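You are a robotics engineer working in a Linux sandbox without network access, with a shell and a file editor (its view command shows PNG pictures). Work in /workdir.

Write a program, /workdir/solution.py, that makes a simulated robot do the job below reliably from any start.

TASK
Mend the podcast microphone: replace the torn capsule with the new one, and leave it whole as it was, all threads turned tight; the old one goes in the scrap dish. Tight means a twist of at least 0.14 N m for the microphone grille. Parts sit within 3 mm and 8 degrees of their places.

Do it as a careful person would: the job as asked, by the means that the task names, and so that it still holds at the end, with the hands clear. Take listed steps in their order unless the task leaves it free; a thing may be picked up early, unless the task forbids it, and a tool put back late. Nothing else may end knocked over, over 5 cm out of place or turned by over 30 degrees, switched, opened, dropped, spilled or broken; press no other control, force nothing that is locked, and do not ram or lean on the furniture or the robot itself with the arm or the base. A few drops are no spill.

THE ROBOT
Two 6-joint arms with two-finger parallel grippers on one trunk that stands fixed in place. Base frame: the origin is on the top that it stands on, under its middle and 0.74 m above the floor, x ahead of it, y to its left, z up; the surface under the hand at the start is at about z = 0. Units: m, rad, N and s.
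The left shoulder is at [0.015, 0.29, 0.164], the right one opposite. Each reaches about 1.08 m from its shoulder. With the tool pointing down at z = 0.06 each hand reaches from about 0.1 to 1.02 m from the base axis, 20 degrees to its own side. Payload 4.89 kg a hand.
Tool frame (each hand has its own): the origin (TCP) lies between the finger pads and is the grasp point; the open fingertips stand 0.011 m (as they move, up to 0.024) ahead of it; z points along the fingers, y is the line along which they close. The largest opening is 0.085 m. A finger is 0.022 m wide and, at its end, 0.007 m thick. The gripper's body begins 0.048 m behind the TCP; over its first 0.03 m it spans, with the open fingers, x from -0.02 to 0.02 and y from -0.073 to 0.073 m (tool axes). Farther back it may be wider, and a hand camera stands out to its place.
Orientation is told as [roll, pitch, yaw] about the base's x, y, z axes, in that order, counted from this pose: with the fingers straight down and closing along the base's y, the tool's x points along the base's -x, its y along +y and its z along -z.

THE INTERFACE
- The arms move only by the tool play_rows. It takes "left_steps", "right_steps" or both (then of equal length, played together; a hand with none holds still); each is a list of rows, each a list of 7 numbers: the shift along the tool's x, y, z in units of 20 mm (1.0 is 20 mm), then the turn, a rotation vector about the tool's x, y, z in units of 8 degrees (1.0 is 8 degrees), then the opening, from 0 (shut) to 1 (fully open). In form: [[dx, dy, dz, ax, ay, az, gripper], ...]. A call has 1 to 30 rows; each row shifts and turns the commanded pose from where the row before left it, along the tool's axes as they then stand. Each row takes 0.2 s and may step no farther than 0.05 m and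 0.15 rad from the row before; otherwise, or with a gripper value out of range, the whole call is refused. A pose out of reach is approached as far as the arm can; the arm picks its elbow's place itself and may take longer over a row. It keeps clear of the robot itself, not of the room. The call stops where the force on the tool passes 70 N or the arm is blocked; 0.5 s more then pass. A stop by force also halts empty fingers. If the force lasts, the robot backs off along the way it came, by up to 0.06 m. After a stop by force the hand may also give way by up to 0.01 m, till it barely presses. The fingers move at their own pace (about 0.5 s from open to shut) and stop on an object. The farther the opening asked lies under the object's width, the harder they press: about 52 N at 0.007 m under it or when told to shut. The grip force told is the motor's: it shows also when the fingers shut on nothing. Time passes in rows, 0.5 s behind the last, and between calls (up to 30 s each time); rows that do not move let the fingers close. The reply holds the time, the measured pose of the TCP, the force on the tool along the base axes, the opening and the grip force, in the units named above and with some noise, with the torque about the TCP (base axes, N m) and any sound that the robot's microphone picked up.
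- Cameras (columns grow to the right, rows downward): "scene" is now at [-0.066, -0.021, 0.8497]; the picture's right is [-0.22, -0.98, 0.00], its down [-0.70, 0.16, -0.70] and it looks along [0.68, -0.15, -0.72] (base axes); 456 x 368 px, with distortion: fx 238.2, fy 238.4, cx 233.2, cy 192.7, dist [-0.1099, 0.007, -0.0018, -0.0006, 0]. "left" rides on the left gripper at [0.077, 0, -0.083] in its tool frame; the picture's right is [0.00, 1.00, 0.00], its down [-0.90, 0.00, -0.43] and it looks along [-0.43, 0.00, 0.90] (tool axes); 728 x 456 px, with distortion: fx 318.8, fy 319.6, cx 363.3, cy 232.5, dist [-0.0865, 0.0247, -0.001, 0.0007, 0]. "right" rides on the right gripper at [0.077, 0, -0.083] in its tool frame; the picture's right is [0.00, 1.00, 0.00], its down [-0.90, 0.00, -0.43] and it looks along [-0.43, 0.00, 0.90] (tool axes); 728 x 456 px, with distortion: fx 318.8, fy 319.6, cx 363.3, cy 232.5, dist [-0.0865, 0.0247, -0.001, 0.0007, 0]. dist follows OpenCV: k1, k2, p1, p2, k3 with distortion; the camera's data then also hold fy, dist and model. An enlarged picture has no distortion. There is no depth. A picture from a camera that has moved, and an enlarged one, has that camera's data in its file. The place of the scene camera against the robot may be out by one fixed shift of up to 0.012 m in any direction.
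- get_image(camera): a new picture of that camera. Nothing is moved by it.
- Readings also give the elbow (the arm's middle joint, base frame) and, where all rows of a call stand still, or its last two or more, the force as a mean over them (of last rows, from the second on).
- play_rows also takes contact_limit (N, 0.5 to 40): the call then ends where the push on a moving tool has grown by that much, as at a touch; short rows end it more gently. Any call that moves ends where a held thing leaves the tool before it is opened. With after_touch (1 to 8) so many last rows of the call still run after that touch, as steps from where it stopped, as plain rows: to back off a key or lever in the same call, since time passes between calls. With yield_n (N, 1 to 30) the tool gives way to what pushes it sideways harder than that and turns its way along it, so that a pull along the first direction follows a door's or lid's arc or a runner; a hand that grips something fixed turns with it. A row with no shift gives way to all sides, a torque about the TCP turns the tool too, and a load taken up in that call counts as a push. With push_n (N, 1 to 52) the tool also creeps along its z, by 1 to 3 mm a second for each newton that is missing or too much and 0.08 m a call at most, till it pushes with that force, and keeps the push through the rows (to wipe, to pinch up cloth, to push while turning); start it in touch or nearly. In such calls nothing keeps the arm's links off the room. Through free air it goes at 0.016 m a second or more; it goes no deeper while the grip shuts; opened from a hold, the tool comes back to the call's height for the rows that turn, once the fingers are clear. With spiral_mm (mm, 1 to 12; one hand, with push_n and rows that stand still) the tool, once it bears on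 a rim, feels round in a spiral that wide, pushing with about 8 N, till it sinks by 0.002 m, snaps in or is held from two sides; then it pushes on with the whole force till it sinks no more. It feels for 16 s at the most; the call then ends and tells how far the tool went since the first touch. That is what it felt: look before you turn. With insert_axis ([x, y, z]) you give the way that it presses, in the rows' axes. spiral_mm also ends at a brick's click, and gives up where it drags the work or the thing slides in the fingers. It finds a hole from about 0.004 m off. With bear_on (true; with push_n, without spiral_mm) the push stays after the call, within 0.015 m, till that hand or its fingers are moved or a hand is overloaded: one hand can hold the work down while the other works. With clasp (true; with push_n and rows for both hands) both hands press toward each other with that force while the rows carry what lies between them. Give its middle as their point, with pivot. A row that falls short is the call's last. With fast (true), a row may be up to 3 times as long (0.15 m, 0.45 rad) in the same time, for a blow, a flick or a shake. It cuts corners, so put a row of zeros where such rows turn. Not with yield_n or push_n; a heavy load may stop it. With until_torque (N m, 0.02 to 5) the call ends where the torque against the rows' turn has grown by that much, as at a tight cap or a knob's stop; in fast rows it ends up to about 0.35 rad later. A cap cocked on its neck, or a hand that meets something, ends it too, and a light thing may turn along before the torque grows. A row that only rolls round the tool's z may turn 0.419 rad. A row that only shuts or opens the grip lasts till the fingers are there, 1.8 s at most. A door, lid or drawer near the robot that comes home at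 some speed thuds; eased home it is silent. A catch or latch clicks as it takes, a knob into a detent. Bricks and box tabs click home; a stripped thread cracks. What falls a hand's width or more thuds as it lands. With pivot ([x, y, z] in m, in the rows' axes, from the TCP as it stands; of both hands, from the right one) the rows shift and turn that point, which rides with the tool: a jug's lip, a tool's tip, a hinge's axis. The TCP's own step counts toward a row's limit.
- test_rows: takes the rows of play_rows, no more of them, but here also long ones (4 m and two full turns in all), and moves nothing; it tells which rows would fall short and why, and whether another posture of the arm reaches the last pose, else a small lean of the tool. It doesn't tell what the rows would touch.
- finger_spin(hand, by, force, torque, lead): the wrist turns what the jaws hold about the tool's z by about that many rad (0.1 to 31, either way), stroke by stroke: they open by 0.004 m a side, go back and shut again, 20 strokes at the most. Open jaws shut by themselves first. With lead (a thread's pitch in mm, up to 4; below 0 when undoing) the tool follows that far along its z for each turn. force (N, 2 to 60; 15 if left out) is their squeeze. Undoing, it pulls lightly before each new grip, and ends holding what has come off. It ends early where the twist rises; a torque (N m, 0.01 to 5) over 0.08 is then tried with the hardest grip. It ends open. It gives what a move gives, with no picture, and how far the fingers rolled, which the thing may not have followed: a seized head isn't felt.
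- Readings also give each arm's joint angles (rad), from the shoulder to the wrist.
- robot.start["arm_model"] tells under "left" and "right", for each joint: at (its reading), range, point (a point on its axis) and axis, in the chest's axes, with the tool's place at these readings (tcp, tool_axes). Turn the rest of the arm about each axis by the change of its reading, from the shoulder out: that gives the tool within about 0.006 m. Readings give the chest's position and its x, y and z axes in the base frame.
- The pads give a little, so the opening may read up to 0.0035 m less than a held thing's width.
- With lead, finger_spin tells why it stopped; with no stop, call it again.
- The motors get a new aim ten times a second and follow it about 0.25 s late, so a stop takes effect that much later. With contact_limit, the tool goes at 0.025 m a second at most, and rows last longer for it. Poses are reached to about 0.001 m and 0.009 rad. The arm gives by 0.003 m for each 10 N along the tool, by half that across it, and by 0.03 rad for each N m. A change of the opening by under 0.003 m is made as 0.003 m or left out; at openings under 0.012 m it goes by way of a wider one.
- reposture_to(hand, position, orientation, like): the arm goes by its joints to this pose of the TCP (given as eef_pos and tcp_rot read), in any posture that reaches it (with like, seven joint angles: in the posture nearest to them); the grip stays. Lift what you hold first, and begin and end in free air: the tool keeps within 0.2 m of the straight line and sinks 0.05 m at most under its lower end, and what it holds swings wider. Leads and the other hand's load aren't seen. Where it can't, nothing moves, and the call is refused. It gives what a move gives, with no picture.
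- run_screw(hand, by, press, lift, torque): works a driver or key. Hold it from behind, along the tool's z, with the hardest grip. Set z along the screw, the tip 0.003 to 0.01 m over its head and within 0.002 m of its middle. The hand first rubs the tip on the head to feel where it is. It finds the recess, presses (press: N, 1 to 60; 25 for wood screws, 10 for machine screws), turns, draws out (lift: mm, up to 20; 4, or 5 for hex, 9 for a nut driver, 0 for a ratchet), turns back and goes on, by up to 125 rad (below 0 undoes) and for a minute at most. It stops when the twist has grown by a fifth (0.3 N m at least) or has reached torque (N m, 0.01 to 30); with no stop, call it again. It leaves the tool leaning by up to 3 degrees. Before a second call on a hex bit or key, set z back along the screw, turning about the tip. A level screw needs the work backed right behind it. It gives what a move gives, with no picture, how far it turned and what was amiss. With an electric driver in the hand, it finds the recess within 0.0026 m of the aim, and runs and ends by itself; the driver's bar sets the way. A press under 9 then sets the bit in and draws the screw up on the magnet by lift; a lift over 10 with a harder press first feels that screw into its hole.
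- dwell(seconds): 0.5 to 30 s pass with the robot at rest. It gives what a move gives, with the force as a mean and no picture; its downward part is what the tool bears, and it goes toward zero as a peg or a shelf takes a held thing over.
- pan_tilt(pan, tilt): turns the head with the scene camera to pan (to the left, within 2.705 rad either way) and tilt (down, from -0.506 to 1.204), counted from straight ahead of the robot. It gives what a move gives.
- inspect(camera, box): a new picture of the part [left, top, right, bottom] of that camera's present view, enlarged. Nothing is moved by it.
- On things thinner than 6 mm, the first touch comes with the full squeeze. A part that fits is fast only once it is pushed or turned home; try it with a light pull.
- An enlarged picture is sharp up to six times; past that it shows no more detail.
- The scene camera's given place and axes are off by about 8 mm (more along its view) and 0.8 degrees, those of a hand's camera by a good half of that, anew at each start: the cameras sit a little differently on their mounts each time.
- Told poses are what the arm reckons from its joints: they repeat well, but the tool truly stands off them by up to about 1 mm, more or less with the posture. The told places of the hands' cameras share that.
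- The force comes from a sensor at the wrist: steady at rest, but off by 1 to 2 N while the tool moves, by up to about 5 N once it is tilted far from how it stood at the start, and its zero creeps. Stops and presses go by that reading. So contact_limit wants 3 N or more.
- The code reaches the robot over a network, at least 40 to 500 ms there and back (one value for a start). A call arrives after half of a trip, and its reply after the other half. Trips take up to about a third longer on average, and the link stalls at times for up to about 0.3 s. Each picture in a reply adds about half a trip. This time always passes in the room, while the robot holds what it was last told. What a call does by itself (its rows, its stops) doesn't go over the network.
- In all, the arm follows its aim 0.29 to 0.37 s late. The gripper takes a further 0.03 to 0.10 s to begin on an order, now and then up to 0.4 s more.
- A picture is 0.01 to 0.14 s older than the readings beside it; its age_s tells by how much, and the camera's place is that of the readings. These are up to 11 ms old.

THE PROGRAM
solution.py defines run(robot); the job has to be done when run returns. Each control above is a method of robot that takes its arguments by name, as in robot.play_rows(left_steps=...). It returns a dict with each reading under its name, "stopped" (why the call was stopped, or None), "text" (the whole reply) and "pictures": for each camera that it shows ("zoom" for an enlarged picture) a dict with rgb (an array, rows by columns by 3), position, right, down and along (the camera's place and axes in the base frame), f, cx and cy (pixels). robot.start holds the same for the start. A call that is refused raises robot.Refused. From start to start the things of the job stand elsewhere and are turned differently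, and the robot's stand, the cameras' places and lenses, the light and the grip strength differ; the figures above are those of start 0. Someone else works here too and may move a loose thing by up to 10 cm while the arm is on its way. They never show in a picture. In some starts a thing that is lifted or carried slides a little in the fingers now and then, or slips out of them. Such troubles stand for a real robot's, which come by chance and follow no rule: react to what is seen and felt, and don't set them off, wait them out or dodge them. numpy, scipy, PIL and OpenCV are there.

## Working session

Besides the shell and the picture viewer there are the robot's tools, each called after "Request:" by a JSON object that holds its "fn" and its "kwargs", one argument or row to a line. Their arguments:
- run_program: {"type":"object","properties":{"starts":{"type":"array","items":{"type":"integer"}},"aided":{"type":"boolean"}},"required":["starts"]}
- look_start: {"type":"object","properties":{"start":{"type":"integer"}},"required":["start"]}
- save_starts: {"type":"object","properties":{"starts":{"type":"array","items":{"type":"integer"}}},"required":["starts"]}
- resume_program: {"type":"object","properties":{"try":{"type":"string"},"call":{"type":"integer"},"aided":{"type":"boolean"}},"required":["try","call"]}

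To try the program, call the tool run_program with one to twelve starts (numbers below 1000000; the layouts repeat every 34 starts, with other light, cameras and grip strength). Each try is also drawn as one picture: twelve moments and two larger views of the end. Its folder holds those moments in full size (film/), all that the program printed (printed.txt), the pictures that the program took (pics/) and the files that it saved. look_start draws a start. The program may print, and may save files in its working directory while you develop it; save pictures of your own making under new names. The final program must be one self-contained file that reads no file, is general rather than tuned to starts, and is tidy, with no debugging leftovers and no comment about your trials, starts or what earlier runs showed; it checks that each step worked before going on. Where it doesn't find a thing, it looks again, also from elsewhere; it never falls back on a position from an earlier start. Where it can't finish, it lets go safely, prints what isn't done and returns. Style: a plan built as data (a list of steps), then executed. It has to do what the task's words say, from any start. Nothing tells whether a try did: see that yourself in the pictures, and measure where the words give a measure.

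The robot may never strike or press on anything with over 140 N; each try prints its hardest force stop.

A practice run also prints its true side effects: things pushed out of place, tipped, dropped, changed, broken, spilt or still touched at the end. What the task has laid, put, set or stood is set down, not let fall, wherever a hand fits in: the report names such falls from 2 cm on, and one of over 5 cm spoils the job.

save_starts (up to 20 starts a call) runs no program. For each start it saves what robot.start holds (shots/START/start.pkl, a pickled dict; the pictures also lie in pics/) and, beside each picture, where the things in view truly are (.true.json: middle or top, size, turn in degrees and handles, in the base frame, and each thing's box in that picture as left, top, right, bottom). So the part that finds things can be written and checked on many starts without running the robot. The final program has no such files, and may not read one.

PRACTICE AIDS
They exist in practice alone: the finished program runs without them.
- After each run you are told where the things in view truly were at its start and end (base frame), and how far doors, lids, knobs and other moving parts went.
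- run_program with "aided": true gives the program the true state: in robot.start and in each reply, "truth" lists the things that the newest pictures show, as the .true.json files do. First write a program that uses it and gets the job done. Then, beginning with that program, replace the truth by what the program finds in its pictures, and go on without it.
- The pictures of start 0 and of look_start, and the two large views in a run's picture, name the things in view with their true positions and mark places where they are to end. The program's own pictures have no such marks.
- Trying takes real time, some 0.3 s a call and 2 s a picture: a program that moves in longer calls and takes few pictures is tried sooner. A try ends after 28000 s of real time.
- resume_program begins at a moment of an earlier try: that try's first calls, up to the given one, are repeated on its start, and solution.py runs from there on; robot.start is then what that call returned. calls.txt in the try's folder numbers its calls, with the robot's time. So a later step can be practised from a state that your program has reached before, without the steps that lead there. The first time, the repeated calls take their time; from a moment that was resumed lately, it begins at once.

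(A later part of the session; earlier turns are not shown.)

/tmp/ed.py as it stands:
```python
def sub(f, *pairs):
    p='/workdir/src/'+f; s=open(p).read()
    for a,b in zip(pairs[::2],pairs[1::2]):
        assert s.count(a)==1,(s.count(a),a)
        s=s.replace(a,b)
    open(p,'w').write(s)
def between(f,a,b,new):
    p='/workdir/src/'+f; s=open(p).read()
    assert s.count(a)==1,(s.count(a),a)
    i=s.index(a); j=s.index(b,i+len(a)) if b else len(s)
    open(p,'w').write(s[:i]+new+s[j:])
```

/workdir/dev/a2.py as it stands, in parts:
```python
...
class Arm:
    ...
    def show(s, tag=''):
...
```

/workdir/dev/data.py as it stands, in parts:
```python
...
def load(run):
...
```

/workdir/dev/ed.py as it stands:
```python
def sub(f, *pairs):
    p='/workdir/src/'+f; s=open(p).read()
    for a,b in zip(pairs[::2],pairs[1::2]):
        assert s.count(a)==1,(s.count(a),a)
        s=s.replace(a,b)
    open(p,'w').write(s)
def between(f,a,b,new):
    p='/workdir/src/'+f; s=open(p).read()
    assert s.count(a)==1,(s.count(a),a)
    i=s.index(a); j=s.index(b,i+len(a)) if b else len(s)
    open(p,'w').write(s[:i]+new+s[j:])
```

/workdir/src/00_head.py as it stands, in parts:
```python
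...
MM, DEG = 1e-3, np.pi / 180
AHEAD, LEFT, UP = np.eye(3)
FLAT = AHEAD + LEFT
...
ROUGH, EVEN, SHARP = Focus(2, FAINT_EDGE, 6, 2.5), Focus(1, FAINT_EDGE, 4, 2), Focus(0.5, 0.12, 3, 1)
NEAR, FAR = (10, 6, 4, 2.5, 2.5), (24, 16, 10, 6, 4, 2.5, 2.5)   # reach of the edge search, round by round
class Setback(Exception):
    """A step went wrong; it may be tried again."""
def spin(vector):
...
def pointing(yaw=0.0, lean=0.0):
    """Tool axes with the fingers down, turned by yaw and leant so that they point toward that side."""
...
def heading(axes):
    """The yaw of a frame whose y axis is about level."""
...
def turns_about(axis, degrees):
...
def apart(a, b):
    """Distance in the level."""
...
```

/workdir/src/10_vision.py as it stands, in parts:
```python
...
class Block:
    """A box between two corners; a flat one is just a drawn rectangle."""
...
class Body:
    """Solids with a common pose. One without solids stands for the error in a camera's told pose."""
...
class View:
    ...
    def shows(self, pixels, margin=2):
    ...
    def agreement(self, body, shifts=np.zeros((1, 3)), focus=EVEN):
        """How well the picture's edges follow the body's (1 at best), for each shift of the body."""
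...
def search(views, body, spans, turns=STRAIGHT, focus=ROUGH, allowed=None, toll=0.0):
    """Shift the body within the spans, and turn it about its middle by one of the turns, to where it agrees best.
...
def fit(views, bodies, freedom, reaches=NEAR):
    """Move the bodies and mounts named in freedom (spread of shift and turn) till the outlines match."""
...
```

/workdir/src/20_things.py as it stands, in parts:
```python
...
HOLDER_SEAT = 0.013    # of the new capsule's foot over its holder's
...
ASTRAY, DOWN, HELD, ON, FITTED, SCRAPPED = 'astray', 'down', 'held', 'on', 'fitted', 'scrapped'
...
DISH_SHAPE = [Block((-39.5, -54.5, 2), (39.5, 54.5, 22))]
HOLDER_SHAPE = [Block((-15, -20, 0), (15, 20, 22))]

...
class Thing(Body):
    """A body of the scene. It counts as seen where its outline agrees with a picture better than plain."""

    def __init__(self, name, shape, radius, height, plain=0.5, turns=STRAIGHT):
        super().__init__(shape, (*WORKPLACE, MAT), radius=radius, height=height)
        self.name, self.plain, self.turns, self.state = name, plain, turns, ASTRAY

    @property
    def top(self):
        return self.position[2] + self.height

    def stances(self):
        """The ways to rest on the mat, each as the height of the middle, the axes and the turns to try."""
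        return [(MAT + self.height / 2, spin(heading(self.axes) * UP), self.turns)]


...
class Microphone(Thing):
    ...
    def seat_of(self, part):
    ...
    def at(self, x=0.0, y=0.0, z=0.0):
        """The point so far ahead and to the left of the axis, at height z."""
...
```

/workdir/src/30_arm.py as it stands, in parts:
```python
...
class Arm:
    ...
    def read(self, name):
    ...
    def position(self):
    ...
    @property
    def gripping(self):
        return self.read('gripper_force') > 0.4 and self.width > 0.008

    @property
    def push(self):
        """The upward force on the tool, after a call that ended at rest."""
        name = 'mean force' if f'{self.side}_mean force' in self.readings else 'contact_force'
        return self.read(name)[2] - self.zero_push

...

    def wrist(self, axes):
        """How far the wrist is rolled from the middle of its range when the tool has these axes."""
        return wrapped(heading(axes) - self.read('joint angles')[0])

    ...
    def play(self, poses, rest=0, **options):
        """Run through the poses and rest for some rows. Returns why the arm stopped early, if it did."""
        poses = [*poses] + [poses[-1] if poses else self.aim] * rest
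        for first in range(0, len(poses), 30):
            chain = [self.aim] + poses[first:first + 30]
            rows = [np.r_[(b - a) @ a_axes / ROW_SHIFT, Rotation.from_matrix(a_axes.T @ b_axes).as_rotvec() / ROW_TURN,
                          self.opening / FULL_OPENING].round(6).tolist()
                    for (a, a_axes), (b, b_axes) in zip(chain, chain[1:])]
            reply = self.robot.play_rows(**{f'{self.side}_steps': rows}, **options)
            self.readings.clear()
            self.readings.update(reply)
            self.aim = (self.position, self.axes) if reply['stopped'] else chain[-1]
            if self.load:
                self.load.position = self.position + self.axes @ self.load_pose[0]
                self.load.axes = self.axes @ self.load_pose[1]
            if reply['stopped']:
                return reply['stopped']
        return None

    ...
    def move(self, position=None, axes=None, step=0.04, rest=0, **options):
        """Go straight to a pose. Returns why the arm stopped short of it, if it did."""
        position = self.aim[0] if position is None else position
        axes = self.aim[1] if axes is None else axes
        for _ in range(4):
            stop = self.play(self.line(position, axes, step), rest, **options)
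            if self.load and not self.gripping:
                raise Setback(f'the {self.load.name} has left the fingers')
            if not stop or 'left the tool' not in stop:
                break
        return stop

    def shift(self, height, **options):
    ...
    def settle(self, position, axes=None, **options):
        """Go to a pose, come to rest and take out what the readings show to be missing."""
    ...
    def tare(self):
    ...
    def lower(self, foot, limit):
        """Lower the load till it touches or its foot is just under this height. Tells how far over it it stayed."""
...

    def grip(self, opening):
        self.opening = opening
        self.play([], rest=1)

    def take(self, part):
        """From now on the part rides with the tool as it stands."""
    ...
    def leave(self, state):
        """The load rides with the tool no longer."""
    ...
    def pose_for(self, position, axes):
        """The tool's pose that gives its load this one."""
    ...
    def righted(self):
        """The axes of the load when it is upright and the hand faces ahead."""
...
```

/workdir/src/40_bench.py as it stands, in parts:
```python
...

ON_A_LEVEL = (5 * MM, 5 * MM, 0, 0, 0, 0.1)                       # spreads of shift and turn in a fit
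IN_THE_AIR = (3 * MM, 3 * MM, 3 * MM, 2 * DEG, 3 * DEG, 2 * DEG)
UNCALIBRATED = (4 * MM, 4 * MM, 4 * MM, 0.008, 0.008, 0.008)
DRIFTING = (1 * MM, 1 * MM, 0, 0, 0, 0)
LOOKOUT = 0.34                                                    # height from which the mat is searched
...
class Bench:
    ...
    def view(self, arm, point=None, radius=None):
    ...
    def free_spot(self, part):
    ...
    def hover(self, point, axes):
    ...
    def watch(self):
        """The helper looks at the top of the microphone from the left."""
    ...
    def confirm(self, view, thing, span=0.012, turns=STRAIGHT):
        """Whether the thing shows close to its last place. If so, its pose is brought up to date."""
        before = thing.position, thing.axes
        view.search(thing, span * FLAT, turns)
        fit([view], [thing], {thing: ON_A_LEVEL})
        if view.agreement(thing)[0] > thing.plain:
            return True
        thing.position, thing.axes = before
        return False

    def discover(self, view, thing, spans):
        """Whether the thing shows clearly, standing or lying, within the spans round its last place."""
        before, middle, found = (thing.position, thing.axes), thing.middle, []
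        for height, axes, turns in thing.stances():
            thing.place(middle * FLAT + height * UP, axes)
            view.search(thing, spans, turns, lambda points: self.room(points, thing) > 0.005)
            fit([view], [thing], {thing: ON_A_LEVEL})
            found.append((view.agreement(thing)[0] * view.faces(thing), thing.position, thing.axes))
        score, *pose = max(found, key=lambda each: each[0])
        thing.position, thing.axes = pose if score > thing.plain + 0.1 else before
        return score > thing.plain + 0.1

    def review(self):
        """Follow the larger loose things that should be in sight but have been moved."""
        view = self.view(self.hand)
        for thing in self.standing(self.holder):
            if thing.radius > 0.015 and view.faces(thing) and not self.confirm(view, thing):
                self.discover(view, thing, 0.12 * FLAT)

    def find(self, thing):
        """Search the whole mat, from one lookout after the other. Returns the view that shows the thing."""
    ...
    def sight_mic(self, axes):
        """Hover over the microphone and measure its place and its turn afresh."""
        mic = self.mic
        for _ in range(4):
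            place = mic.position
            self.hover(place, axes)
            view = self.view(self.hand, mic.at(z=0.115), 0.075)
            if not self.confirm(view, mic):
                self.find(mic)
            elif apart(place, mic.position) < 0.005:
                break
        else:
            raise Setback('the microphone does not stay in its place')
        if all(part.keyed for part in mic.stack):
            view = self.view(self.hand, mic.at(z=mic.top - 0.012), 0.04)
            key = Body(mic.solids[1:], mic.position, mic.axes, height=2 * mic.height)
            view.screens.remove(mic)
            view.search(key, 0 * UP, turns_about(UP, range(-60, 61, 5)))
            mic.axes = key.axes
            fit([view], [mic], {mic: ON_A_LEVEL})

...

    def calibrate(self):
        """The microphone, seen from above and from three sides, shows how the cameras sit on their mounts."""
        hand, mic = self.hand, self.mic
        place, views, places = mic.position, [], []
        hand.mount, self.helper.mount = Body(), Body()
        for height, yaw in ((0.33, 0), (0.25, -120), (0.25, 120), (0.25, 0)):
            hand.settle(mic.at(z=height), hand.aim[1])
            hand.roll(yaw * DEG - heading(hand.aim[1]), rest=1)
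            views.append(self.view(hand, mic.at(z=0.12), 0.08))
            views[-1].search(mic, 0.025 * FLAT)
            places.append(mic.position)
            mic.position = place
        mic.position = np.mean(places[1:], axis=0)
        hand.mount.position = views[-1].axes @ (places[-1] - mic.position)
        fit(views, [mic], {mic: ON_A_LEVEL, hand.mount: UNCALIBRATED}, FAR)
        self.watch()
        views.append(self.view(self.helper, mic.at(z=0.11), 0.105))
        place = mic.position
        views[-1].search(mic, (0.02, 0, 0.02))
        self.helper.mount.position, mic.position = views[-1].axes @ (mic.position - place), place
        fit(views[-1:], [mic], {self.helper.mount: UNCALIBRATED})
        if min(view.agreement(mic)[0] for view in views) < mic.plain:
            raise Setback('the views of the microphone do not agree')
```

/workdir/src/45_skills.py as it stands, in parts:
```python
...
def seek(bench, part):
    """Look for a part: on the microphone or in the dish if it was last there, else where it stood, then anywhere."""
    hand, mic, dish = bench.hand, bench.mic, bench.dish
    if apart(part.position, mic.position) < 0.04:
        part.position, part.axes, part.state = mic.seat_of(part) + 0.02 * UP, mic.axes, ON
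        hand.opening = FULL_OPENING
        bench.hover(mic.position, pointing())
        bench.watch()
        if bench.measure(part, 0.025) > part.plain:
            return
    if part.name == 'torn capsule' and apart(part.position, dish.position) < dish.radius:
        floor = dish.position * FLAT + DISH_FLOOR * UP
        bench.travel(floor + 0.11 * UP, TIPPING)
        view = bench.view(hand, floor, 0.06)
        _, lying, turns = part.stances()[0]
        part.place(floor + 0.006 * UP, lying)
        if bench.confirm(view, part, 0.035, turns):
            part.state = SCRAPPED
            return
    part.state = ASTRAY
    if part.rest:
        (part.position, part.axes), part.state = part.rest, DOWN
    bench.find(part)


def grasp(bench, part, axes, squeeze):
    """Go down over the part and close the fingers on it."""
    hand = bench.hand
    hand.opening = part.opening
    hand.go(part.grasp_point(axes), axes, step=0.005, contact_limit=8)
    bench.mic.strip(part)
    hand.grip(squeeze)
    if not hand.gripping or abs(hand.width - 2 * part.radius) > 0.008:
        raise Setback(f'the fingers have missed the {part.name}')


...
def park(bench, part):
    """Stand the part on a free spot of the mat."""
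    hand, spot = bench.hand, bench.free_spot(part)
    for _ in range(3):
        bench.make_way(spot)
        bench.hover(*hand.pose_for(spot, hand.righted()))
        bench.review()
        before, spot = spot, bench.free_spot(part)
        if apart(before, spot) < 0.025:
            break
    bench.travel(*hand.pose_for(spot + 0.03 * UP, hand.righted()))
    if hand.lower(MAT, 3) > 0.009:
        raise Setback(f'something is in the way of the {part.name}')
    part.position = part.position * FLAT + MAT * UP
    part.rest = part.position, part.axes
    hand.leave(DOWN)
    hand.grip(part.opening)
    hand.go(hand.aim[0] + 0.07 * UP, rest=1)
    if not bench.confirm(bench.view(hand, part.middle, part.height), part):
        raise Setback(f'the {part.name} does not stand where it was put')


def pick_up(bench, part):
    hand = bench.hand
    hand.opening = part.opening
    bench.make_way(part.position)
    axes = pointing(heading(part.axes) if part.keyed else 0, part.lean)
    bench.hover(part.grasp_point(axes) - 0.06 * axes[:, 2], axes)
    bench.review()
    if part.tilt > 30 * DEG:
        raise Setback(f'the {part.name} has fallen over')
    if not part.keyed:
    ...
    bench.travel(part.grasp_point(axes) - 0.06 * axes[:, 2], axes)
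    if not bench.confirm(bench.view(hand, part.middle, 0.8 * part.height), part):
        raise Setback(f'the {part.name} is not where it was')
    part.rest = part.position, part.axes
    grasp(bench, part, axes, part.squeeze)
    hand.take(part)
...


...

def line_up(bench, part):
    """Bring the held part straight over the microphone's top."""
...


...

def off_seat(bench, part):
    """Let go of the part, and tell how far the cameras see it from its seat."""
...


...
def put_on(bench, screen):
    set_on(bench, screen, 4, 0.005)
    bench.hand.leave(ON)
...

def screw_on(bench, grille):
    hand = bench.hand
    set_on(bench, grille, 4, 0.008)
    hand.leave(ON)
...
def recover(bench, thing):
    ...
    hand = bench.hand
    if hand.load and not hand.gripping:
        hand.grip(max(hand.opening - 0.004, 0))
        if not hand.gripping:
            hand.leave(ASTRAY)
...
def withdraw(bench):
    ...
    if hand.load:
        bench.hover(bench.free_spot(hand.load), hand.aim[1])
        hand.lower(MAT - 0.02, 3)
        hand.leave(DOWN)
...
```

View /tmp/s.png

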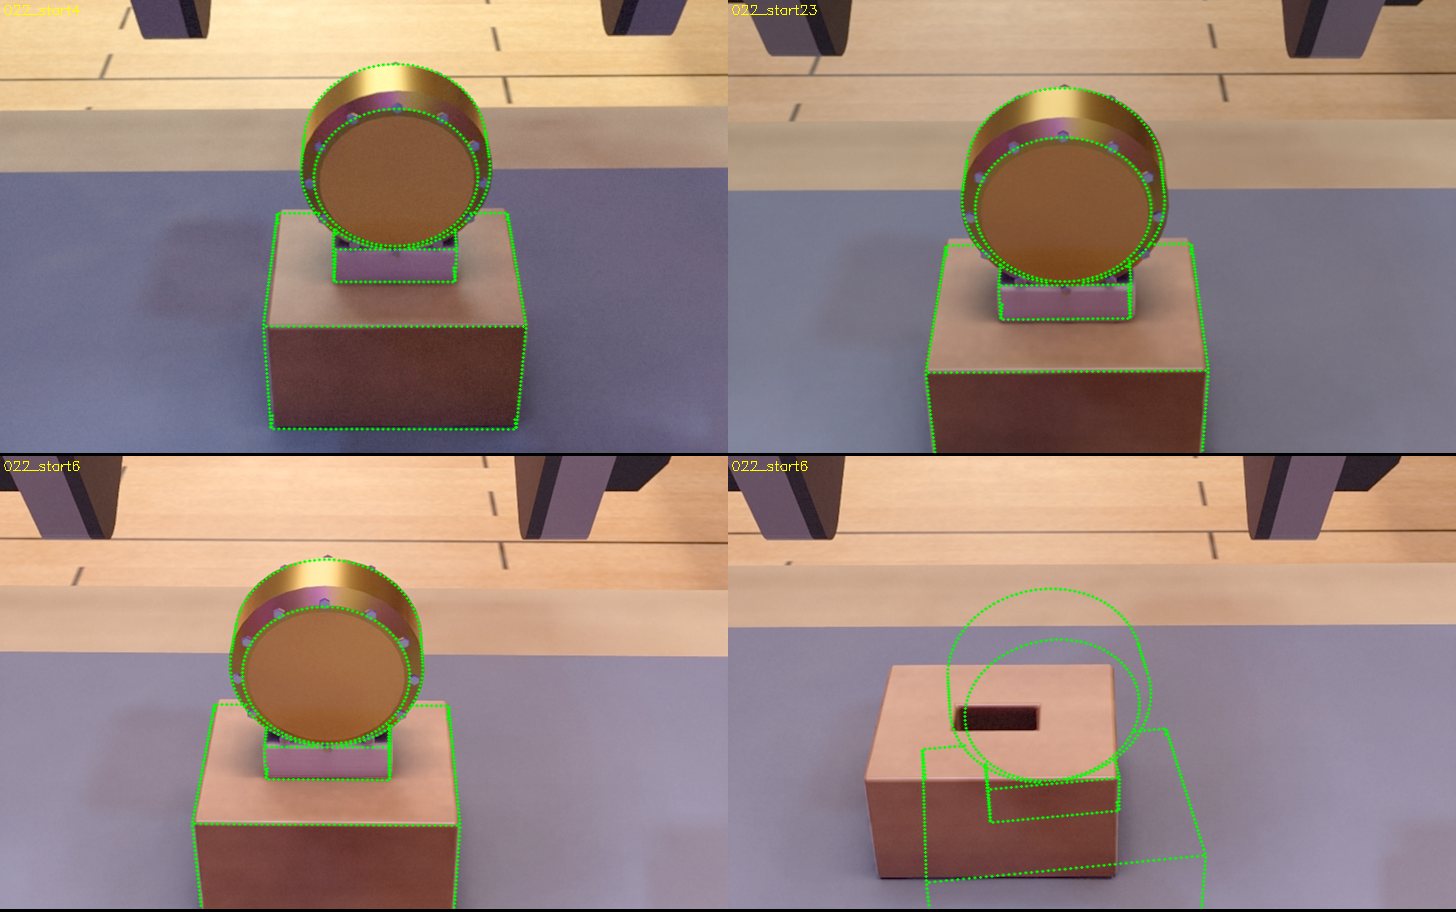

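```bash
cd /workdir; cat > /tmp/e4.py <<'E'
exec(open('/workdir/dev/ed.py').read())
sub('20_things.py','Block((-15, -20, 0), (15, 20, 22))','Block((-16, -20, 0), (16, 20, 22))')
# arm
between('30_arm.py','    @property\n    def gripping','    @property\n    def push','')
sub('30_arm.py','''    def wrist(self, axes):''','''    def gripping(self):
        """Whether the fingers press on something. A light grip may take a second or third reading to show."""
        for _ in range(2):
            if self.read('gripper_force') <= 0.4:
                self.play([], rest=1)
        return self.read('gripper_force') > 0.4 and self.width > 0.008

    def wrist(self, axes):''',
"self.aim = (self.position, self.axes) if reply['stopped'] else chain[-1]","self.aim = (self.position, self.axes) if reply['stopped'] or 'push_n' in options else chain[-1]",
'if self.load and not self.gripping:','if self.load and not self.gripping():',
'''    def grip(self, opening):''','''    def wiggle(self, force):
        """Press the load down while twisting it a little to and fro."""
        twists = turns_about(UP, (0, 0, 2, 4, 2, 0, -2, -4, -2, 0))
        self.play([self.pose_for(self.load.position, spin(twist) @ self.load.axes) for twist in twists], rest=3,
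                  push_n=force, insert_axis=(-UP @ self.axes).round(4).tolist())

    def grip(self, opening):''')
# bench
sub('40_bench.py','''ON_A_LEVEL = (5 * MM, 5 * MM, 0, 0, 0, 0.1)                       # spreads of shift and turn in a fit
IN_THE_AIR = (3 * MM, 3 * MM, 3 * MM, 2 * DEG, 3 * DEG, 2 * DEG)
''','''ON_A_LEVEL = (5 * MM, 5 * MM, 0, 0, 0, 0.1)                       # spreads of shift and turn in a fit
SLIDING = (5 * MM, 5 * MM, 0, 0, 0, 0)
TURNING = (2 * MM, 2 * MM, 0, 0, 0, 0.5)
''','view.search(thing, span * FLAT, turns)','search([view], thing, span * FLAT, turns)',
'view.search(thing, spans, turns, lambda','search([view], thing, spans, turns, allowed=lambda',
'views[-1].search(mic, 0.025 * FLAT)','search(views[-1:], mic, 0.025 * FLAT)','views[-1].search(mic, (0.02, 0, 0.02))','search(views[-1:], mic, (0.02, 0, 0.02))',
'fit(views, [mic], {mic: ON_A_LEVEL, hand.mount','fit(views, [mic], {mic: SLIDING, hand.mount',
'''    def review(self):''','''    @staticmethod
    def bearing(view, thing, key):
        """Take the thing's turn from its key, the solids that are not round."""
        view.screens = [each for each in view.screens if each is not thing]
        body = Body(key, thing.position, thing.axes, height=2 * thing.height)
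        search([view], body, 0.002 * FLAT, turns_about(UP, range(-60, 61, 4)), SHARP)
        fit([view], [body], {body: TURNING}, NEAR[2:])
        thing.axes = body.axes

    def review(self):''')
between('40_bench.py',"            view = self.view(self.hand, mic.at(z=mic.top - 0.012), 0.04)","    def calibrate",'''            self.bearing(self.view(self.hand, mic.at(z=mic.top - 0.012), 0.04), mic, mic.solids[1:])

    def measure(self, part, slack):
        """Both cameras measure a part on or over the microphone, within slack of its height. Tells how well it shows."""
        mic, before = self.mic, (part.position, part.axes)
        point = (part.position + mic.at(z=mic.top)) / 2 + 0.01 * UP
        own, side = (self.view(arm, point, part.radius + 0.03 + slack) for arm in (self.hand, self.helper))
        fit([own], [mic], {mic: SLIDING})
        if own.agreement(mic)[0] < mic.plain:
            raise Setback('the microphone is not in its place')
        fit([side], [mic], {side.mount: DRIFTING})
        search([own, side], part, (0.006, 0.002, slack))
        fit([own], [part], {part: (0, 3 * MM, 3 * MM, 3 * DEG * part.keyed, 0, 0)}, NEAR[1:])
        search([side], part, (0.008, 0, 0.002), turns_about(LEFT, range(-24, 25, 3)), SHARP, toll=0.4)
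        score = (own.agreement(part)[0] + side.agreement(part)[0]) / 2
        if score < 0.3:
            part.position, part.axes = before
        if self.hand.load is part:
            self.hand.take(part)
        return score

''')
# skills
sub('45_skills.py','''    part.state = ASTRAY
    if part.rest:
        (part.position, part.axes), part.state = part.rest, DOWN
    bench.find(part)
''','''    if part.rest:
        (part.position, part.axes), part.state, part.rest = part.rest, DOWN, None
    else:
        part.state = ASTRAY
        bench.find(part)
''','else where it stood, then anywhere','else where it was taken from, then anywhere',
'if not hand.gripping or abs(','if not hand.gripping() or abs(',
'''    part.rest = part.position, part.axes
    hand.leave(DOWN)''','''    hand.leave(DOWN)''',
'''    if not bench.confirm(bench.view(hand, part.middle, 0.8 * part.height), part):
        raise Setback(f'the {part.name} is not where it was')
''','''    view = bench.view(hand, part.middle - 0.005 * UP, part.height)
    if not bench.confirm(view, part):
        raise Setback(f'the {part.name} is not where it was')
    if part.keyed:
        bench.holder.position = part.position - HOLDER_SEAT * UP
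        bench.bearing(view, bench.holder, HOLDER_SHAPE)
        part.axes = bench.holder.axes
        axes = pointing(heading(part.axes), part.lean)
''','''if hand.load and not hand.gripping:
        hand.grip(max(hand.opening - 0.004, 0))
        if not hand.gripping:''','''if hand.load and not hand.gripping():
        hand.grip(max(hand.opening - 0.004, 0))
        if not hand.gripping():''',
'''        bench.hover(bench.free_spot(hand.load), hand.aim[1])
''','''        with suppress(Setback):
            bench.hover(bench.free_spot(hand.load), pointing())
''')
between('45_skills.py','def line_up(','def off_seat(','''def hold_over(bench, part, gap, aside=0.0):
    hand, mic = bench.hand, bench.mic
    hand.settle(*hand.pose_for(mic.at(z=mic.top + gap) + aside, mic.axes if part.keyed else hand.righted()), step=0.02)


def line_up(bench, part):
    """Bring the held part straight over the microphone's top."""
    hand, mic = bench.hand, bench.mic
    bench.sight_mic(hand.pose_for(part.position, hand.righted())[1])
    bench.watch()
    for gap in (0.02, 0.006, 0.006, 0.006):
        hold_over(bench, part, gap)
        if bench.measure(part, gap / 2) < part.plain:
            raise Setback(f'the {part.name} does not show as it should in the fingers')
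        if gap < 0.01 and apart(part.position, mic.position) < 1.2 * MM and part.tilt < 4 * DEG:
            return hold_over(bench, part, 0.004)
    raise Setback(f'the {part.name} does not line up')


def set_on(bench, part, leeway):
    """Lower the held part onto the microphone, to within the leeway of its seat."""
    line_up(bench, part)
    if bench.hand.lower(bench.mic.seat_of(part)[2], 4) > leeway:
        raise Setback(f'the {part.name} does not go on')


''')
sub('45_skills.py','''    hand = bench.hand
    set_on(bench, capsule, 5, 0.0055)
''','''    """Feel the plug into its slot, press it till it snaps in, and try it with a light pull."""
    hand, seat = bench.hand, bench.mic.seat_of(capsule)[2]
    line_up(bench, capsule)
    hand.tare()
    for way in (0, AHEAD, -AHEAD, LEFT, -LEFT):
        hold_over(bench, capsule, 0.003, 1.5 * MM * way)
        if hand.lower(seat, 5) > 0.005:
            hand.wiggle(10)
        if capsule.position[2] < seat + 0.005:
            break
        hand.shift(0.006)
    else:
        raise Setback('the plug does not find its slot')
''','set_on(bench, screen, 4, 0.005)','set_on(bench, screen, 0.005)','set_on(bench, grille, 4, 0.008)','set_on(bench, grille, 0.008)')
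E
python3 /tmp/e4.py; grep -n "\.search(\|gripping\b[^(]" src/*.py; dev/build.sh dev/rec.py; python3 /tmp/fake.py 2>&1 | tail -5
```

```text
1308 solution.py
Setback in the step "take off the foam": the helper has missed the microphone.
Setback in the step "take off the foam": the helper has missed the microphone.
Not done: take off the foam; take off the grille; take off the pop screen; scrap the torn capsule; plug in the new capsule; put on the pop screen; screw on the grille; put on the foam.
36
```

```bash
cd /workdir; cp /tmp/views_022_start23.pkl /tmp/keep.pkl; cp /tmp/log_022_start23.txt /tmp/keep.txt; python3 dev/replay.py 022_start23 cur; grep -v '^   \.' /tmp/log_022_start23.txt | tail -12 | cut -c1-170; cp /tmp/keep.pkl /tmp/views_022_start23.pkl; cp /tmp/keep.txt /tmp/log_022_start23.txt
```

```text
  > confirm ov[31] dish ag [0.66] err [-1.0  1.8 -0.0] yaw 1.9/0 tilt 0.0/0
== seek torn capsule t275.1
  > confirm ov[32] torn capsule ag [0.67] err [0.3 1.5 0.0] yaw 115.5/-246 tilt 90.0/90
== pick_up new capsule t277.9
  > confirm ov[33] new capsule ag [0.67] err [ 2.3  0.8 -0.5] yaw -0.6/0 tilt 0.0/0
  > bearing ov[34] ? ag [0.87] [620.9 135.4  10.0]
== plug_in new capsule t309.4
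  > confirm ov[35] microphone ag [0.91] err [ 1.1 -0.1  0.0] yaw 1.0/1 tilt 0.0/0
  > bearing ov[36] ? ag [0.8] [591.8 -65.0  10.0]
DIVERGED 179 inspect play_rows
END OF RECORD
cpu 34
```

Request:
{"fn": "run_program", "kwargs": {
  "starts": [6,12,1,2,3,13,15,16,18,19,21,22],
  "aided": true
}}

```text
start 6: the program ran to its end; ended at 656 s after 388 calls; force stops 0; side effects: none; picture: runs/024_start6/film.png
truly, at the start (base frame, m): foam windscreen middle [0.59, -0.115, 0.164], turned 90.0 degrees; new capsule middle [0.62, 0.085, 0.045], turned 90.0 degrees; microphone grille middle [0.59, -0.115, 0.153], turned 90.0 degrees; scrap dish top [0.61, -0.315, 0.014], turned 90.0 degrees; microphone leaflet middle [0.194, -0.111, 0.133], turned 81.0 degrees; podcast microphone middle [0.59, -0.115, 0.074], turned 90.0 degrees
truly, at the end (base frame, m): foam windscreen middle [0.587, -0.114, 0.164], turned 7.0 degrees; new capsule middle [0.587, -0.114, 0.151], turned 92.0 degrees; microphone grille middle [0.587, -0.114, 0.153], turned 122.0 degrees; torn capsule middle [0.609, -0.313, 0.02], turned -150.0 degrees; scrap dish top [0.61, -0.315, 0.014], turned 90.0 degrees; podcast microphone middle [0.587, -0.114, 0.074], turned 92.0 degrees; podcast microphone tray middle [0.52, -0.115, 0.016], turned 90.0 degrees; scrap dish middle [0.61, -0.315, 0.021], turned 90.0 degrees
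Setback in the step "plug in the new capsule": the new capsule has not snapped in.
The microphone is mended.

start 12: the program ran to its end; ended at 661 s after 436 calls; force stops 0; side effects: none; picture: runs/024_start12/film.png
truly, at the start (base frame, m): foam windscreen middle [0.59, 0.035, 0.164], turned 90.0 degrees; new capsule middle [0.62, 0.235, 0.045], turned 90.0 degrees; microphone grille middle [0.59, 0.035, 0.153], turned 90.0 degrees; scrap dish top [0.61, -0.165, 0.014], turned 90.0 degrees; scrap dish middle [0.61, -0.165, 0.021], turned 90.0 degrees; podcast microphone middle [0.59, 0.035, 0.074], turned 90.0 degrees; podcast microphone tray middle [0.52, 0.035, 0.016], turned 90.0 degrees
truly, at the end (base frame, m): inner pop screen middle [0.445, 0.139, 0.035], turned 90.0 degrees; foam windscreen middle [0.445, -0.07, 0.042], turned 2.0 degrees; new capsule middle [0.596, 0.041, 0.151], turned 91.0 degrees; microphone grille middle [0.447, 0.03, 0.043], turned 64.0 degrees; torn capsule middle [0.606, -0.155, 0.02], turned -155.0 degrees; scrap dish top [0.611, -0.165, 0.014], turned 90.0 degrees; podcast microphone middle [0.596, 0.041, 0.074], turned 91.0 degrees; podcast microphone tray middle [0.521, 0.035, 0.016], turned 90.0 degrees; scrap dish middle [0.611, -0.165, 0.021], turned 90.0 degrees
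Setback in the step "plug in the new capsule": the new capsule has not snapped in.
Setback in the step "plug in the new capsule": the new capsule does not show as it should in the fingers.
Setback in the step "plug in the new capsule": the new capsule sits 2.8 mm from its place.
Setback in the step "plug in the new capsule": the new capsule sits 2.4 mm from its place.
Setback in the step "plug in the new capsule": the new capsule sits 2.8 mm from its place.
Setback in the step "plug in the new capsule": the new capsule sits 2.6 mm from its place.
Not done: plug in the new capsule; put on the pop screen; screw on the grille; put on the foam.

start 1: the program ran to its end; ended at 583 s after 343 calls; force stops 0; side effects: none; picture: runs/024_start1/film.png
truly, at the start (base frame, m): foam windscreen middle [0.59, -0.015, 0.164], turned 90.0 degrees; new capsule middle [0.62, 0.185, 0.045], turned 90.0 degrees; microphone grille middle [0.59, -0.015, 0.153], turned 90.0 degrees; scrap dish top [0.61, -0.215, 0.014], turned 90.0 degrees; scrap dish middle [0.61, -0.215, 0.021], turned 90.0 degrees; podcast microphone middle [0.59, -0.015, 0.074], turned 90.0 degrees; podcast microphone tray middle [0.52, -0.015, 0.016], turned 90.0 degrees; microphone leaflet middle [0.223, -0.093, 0.133], turned 90.0 degrees
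truly, at the end (base frame, m): foam windscreen middle [0.588, -0.015, 0.164], turned -3.0 degrees; new capsule middle [0.588, -0.015, 0.151], turned 91.0 degrees; microphone grille middle [0.588, -0.015, 0.153], turned 109.0 degrees; torn capsule middle [0.605, -0.209, 0.02], turned -130.0 degrees; scrap dish top [0.61, -0.215, 0.014], turned 90.0 degrees; podcast microphone middle [0.588, -0.015, 0.074], turned 90.0 degrees; podcast microphone tray middle [0.52, -0.015, 0.016], turned 90.0 degrees; scrap dish middle [0.61, -0.215, 0.021], turned 90.0 degrees; microphone leaflet middle [0.223, -0.093, 0.133], turned 90.0 degrees
The microphone is mended.

start 2: the program ran to its end; ended at 618 s after 343 calls; force stops 0; side effects: none; picture: runs/024_start2/film.png
truly, at the start (base frame, m): foam windscreen middle [0.59, -0.015, 0.164], turned 90.0 degrees; new capsule middle [0.62, 0.185, 0.045], turned 90.0 degrees; microphone grille middle [0.59, -0.015, 0.153], turned 90.0 degrees; scrap dish top [0.61, -0.215, 0.014], turned 90.0 degrees; microphone leaflet middle [0.205, -0.073, 0.133], turned 99.0 degrees; podcast microphone middle [0.59, -0.015, 0.074], turned 90.0 degrees; scrap dish middle [0.61, -0.215, 0.021], turned 90.0 degrees
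truly, at the end (base frame, m): foam windscreen middle [0.592, -0.016, 0.164], turned 2.0 degrees; new capsule middle [0.592, -0.016, 0.151], turned 91.0 degrees; microphone grille middle [0.592, -0.016, 0.153], turned 112.0 degrees; torn capsule middle [0.607, -0.21, 0.02], turned -149.0 degrees; scrap dish top [0.61, -0.215, 0.014], turned 90.0 degrees; podcast microphone middle [0.592, -0.016, 0.074], turned 91.0 degrees; podcast microphone tray middle [0.52, -0.015, 0.016], turned 90.0 degrees; scrap dish middle [0.61, -0.215, 0.021], turned 90.0 degrees
The microphone is mended.

start 3: the program ran to its end; ended at 558 s after 360 calls; force stops 0; side effects: none; picture: runs/024_start3/film.png
truly, at the start (base frame, m): foam windscreen middle [0.59, -0.015, 0.164], turned 90.0 degrees; new capsule middle [0.62, 0.185, 0.045], turned 90.0 degrees; microphone grille middle [0.59, -0.015, 0.153], turned 90.0 degrees; scrap dish top [0.61, -0.215, 0.014], turned 90.0 degrees; podcast microphone middle [0.59, -0.015, 0.074], turned 90.0 degrees; scrap dish middle [0.61, -0.215, 0.021], turned 90.0 degrees; podcast microphone tray middle [0.52, -0.015, 0.016], turned 90.0 degrees
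truly, at the end (base frame, m): foam windscreen middle [0.591, -0.016, 0.164], turned 6.0 degrees; new capsule middle [0.59, -0.016, 0.151], turned 92.0 degrees; microphone grille middle [0.59, -0.016, 0.153], turned 118.0 degrees; torn capsule middle [0.604, -0.209, 0.02], turned -155.0 degrees; scrap dish top [0.61, -0.215, 0.014], turned 90.0 degrees; podcast microphone middle [0.59, -0.016, 0.074], turned 91.0 degrees; podcast microphone tray middle [0.52, -0.015, 0.016], turned 90.0 degrees; scrap dish middle [0.61, -0.215, 0.021], turned 90.0 degrees
Setback in the step "put on the pop screen": the pop screen is not where it was.
The microphone is mended.

start 13: the program ran to its end; ended at 562 s after 337 calls; force stops 0; side effects: none; picture: runs/024_start13/film.png
truly, at the start (base frame, m): foam windscreen middle [0.59, -0.015, 0.164], turned 90.0 degrees; new capsule middle [0.62, 0.185, 0.045], turned 90.0 degrees; microphone grille middle [0.59, -0.015, 0.153], turned 90.0 degrees; scrap dish top [0.61, -0.215, 0.014], turned 90.0 degrees; podcast microphone middle [0.59, -0.015, 0.074], turned 90.0 degrees; podcast microphone tray middle [0.52, -0.015, 0.016], turned 90.0 degrees; scrap dish middle [0.61, -0.215, 0.021], turned 90.0 degrees
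truly, at the end (base frame, m): foam windscreen middle [0.591, -0.015, 0.164], turned 5.0 degrees; new capsule middle [0.591, -0.014, 0.151], turned 91.0 degrees; microphone grille middle [0.591, -0.014, 0.153], turned 95.0 degrees; torn capsule middle [0.609, -0.215, 0.02], turned -155.0 degrees; scrap dish top [0.61, -0.215, 0.014], turned 90.0 degrees; podcast microphone middle [0.591, -0.014, 0.074], turned 91.0 degrees; podcast microphone tray middle [0.52, -0.015, 0.016], turned 90.0 degrees; scrap dish middle [0.61, -0.215, 0.021], turned 90.0 degrees
The microphone is mended.

start 15: the program ran to its end; ended at 615 s after 346 calls; force stops 0; side effects: none; picture: runs/024_start15/film.png
truly, at the start (base frame, m): foam windscreen middle [0.59, -0.015, 0.164], turned 90.0 degrees; new capsule middle [0.62, 0.185, 0.045], turned 90.0 degrees; microphone grille middle [0.59, -0.015, 0.153], turned 90.0 degrees; scrap dish top [0.61, -0.215, 0.014], turned 90.0 degrees; scrap dish middle [0.61, -0.215, 0.021], turned 90.0 degrees; podcast microphone middle [0.59, -0.015, 0.074], turned 90.0 degrees; podcast microphone tray middle [0.52, -0.015, 0.016], turned 90.0 degrees
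truly, at the end (base frame, m): foam windscreen middle [0.591, -0.013, 0.164], turned -8.0 degrees; new capsule middle [0.591, -0.013, 0.151], turned 92.0 degrees; microphone grille middle [0.591, -0.013, 0.153], turned 64.0 degrees; torn capsule middle [0.609, -0.213, 0.02], turned -156.0 degrees; scrap dish top [0.61, -0.215, 0.014], turned 90.0 degrees; podcast microphone middle [0.591, -0.013, 0.074], turned 92.0 degrees; podcast microphone tray middle [0.52, -0.015, 0.016], turned 90.0 degrees; scrap dish middle [0.61, -0.215, 0.021], turned 90.0 degrees
Setback in the step "take off the foam": the foam does not stand where it was put.
The microphone is mended.

start 16: the program ran to its end; ended at 554 s after 333 calls; force stops 0; side effects: none; picture: runs/024_start16/film.png
truly, at the start (base frame, m): foam windscreen middle [0.59, -0.065, 0.164], turned 90.0 degrees; new capsule middle [0.62, 0.135, 0.045], turned 90.0 degrees; microphone grille middle [0.59, -0.065, 0.153], turned 90.0 degrees; scrap dish top [0.61, -0.265, 0.014], turned 90.0 degrees; microphone leaflet middle [0.194, -0.138, 0.133], turned 89.0 degrees; podcast microphone middle [0.59, -0.065, 0.074], turned 90.0 degrees; podcast microphone tray middle [0.52, -0.065, 0.016], turned 90.0 degrees; scrap dish middle [0.61, -0.265, 0.021], turned 90.0 degrees
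truly, at the end (base frame, m): foam windscreen middle [0.591, -0.066, 0.164], turned 5.0 degrees; new capsule middle [0.59, -0.066, 0.151], turned 90.0 degrees; microphone grille middle [0.59, -0.066, 0.153], turned 115.0 degrees; torn capsule middle [0.606, -0.261, 0.02], turned -155.0 degrees; scrap dish top [0.61, -0.265, 0.014], turned 90.0 degrees; podcast microphone middle [0.59, -0.066, 0.074], turned 91.0 degrees; podcast microphone tray middle [0.52, -0.065, 0.016], turned 90.0 degrees; scrap dish middle [0.61, -0.265, 0.021], turned 90.0 degrees
The microphone is mended.

start 18: the program ran to its end; ended at 653 s after 389 calls; force stops 0; side effects: none; picture: runs/024_start18/film.png
truly, at the start (base frame, m): foam windscreen middle [0.59, -0.065, 0.164], turned 90.0 degrees; new capsule middle [0.62, 0.135, 0.045], turned 90.0 degrees; microphone grille middle [0.59, -0.065, 0.153], turned 90.0 degrees; scrap dish top [0.61, -0.265, 0.014], turned 90.0 degrees; scrap dish middle [0.61, -0.265, 0.021], turned 90.0 degrees; podcast microphone middle [0.59, -0.065, 0.074], turned 90.0 degrees
truly, at the end (base frame, m): foam windscreen middle [0.588, -0.065, 0.164], turned -1.0 degrees; new capsule middle [0.588, -0.065, 0.151], turned 90.0 degrees; microphone grille middle [0.588, -0.065, 0.153], turned 109.0 degrees; torn capsule middle [0.61, -0.257, 0.02], turned -154.0 degrees; scrap dish top [0.61, -0.265, 0.014], turned 90.0 degrees; podcast microphone middle [0.588, -0.065, 0.074], turned 90.0 degrees; podcast microphone tray middle [0.52, -0.065, 0.016], turned 90.0 degrees; scrap dish middle [0.61, -0.265, 0.021], turned 90.0 degrees; microphone leaflet middle [0.214, -0.07, 0.133], turned 87.0 degrees
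Setback in the step "plug in the new capsule": the new capsule sits 2.9 mm from its place.
The microphone is mended.

start 19: the program ran to its end; ended at 528 s after 345 calls; force stops 0; side effects: none; picture: runs/024_start19/film.png
truly, at the start (base frame, m): foam windscreen middle [0.59, -0.015, 0.164], turned 90.0 degrees; new capsule middle [0.62, 0.185, 0.045], turned 90.0 degrees; microphone grille middle [0.59, -0.015, 0.153], turned 90.0 degrees; scrap dish top [0.61, -0.215, 0.014], turned 90.0 degrees; scrap dish middle [0.61, -0.215, 0.021], turned 90.0 degrees; podcast microphone middle [0.59, -0.015, 0.074], turned 90.0 degrees; podcast microphone tray middle [0.52, -0.015, 0.016], turned 90.0 degrees
truly, at the end (base frame, m): foam windscreen middle [0.59, -0.013, 0.164], turned -1.0 degrees; new capsule middle [0.59, -0.013, 0.151], turned 91.0 degrees; microphone grille middle [0.59, -0.013, 0.153], turned 91.0 degrees; torn capsule middle [0.605, -0.2, 0.02], turned -148.0 degrees; scrap dish top [0.61, -0.215, 0.014], turned 90.0 degrees; podcast microphone middle [0.59, -0.013, 0.074], turned 92.0 degrees; podcast microphone tray middle [0.52, -0.015, 0.016], turned 90.0 degrees; scrap dish middle [0.61, -0.215, 0.021], turned 90.0 degrees
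The microphone is mended.

start 21: the program ran to its end; ended at 518 s after 335 calls; force stops 0; side effects: none; picture: runs/024_start21/film.png
truly, at the start (base frame, m): foam windscreen middle [0.59, -0.015, 0.164], turned 90.0 degrees; new capsule middle [0.62, 0.185, 0.045], turned 90.0 degrees; microphone grille middle [0.59, -0.015, 0.153], turned 90.0 degrees; scrap dish top [0.61, -0.215, 0.014], turned 90.0 degrees; podcast microphone middle [0.59, -0.015, 0.074], turned 90.0 degrees; scrap dish middle [0.61, -0.215, 0.021], turned 90.0 degrees; podcast microphone tray middle [0.52, -0.015, 0.016], turned 90.0 degrees
truly, at the end (base frame, m): foam windscreen middle [0.59, -0.016, 0.164], turned -5.0 degrees; new capsule middle [0.59, -0.016, 0.151], turned 93.0 degrees; microphone grille middle [0.59, -0.016, 0.153], turned 105.0 degrees; torn capsule middle [0.605, -0.208, 0.02], turned -155.0 degrees; scrap dish top [0.61, -0.215, 0.014], turned 90.0 degrees; podcast microphone middle [0.59, -0.016, 0.074], turned 92.0 degrees; podcast microphone tray middle [0.52, -0.015, 0.016], turned 90.0 degrees; scrap dish middle [0.61, -0.215, 0.021], turned 90.0 degrees
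The microphone is mended.

start 22: the program ran to its end; ended at 529 s after 343 calls; force stops 0; side effects: none; picture: runs/024_start22/film.png
truly, at the start (base frame, m): foam windscreen middle [0.59, -0.015, 0.164], turned 90.0 degrees; new capsule middle [0.62, 0.185, 0.045], turned 90.0 degrees; microphone grille middle [0.59, -0.015, 0.153], turned 90.0 degrees; scrap dish top [0.61, -0.215, 0.014], turned 90.0 degrees; podcast microphone middle [0.59, -0.015, 0.074], turned 90.0 degrees; scrap dish middle [0.61, -0.215, 0.021], turned 90.0 degrees; podcast microphone tray middle [0.52, -0.015, 0.016], turned 90.0 degrees
truly, at the end (base frame, m): foam windscreen middle [0.589, -0.013, 0.164], turned 0.0 degrees; new capsule middle [0.589, -0.013, 0.151], turned 92.0 degrees; microphone grille middle [0.589, -0.013, 0.153], turned 112.0 degrees; torn capsule middle [0.604, -0.215, 0.02], turned -152.0 degrees; scrap dish top [0.61, -0.215, 0.014], turned 90.0 degrees; podcast microphone middle [0.589, -0.013, 0.074], turned 92.0 degrees; podcast microphone tray middle [0.52, -0.015, 0.016], turned 90.0 degrees; scrap dish middle [0.61, -0.215, 0.021], turned 90.0 degrees
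The microphone is mended.
```

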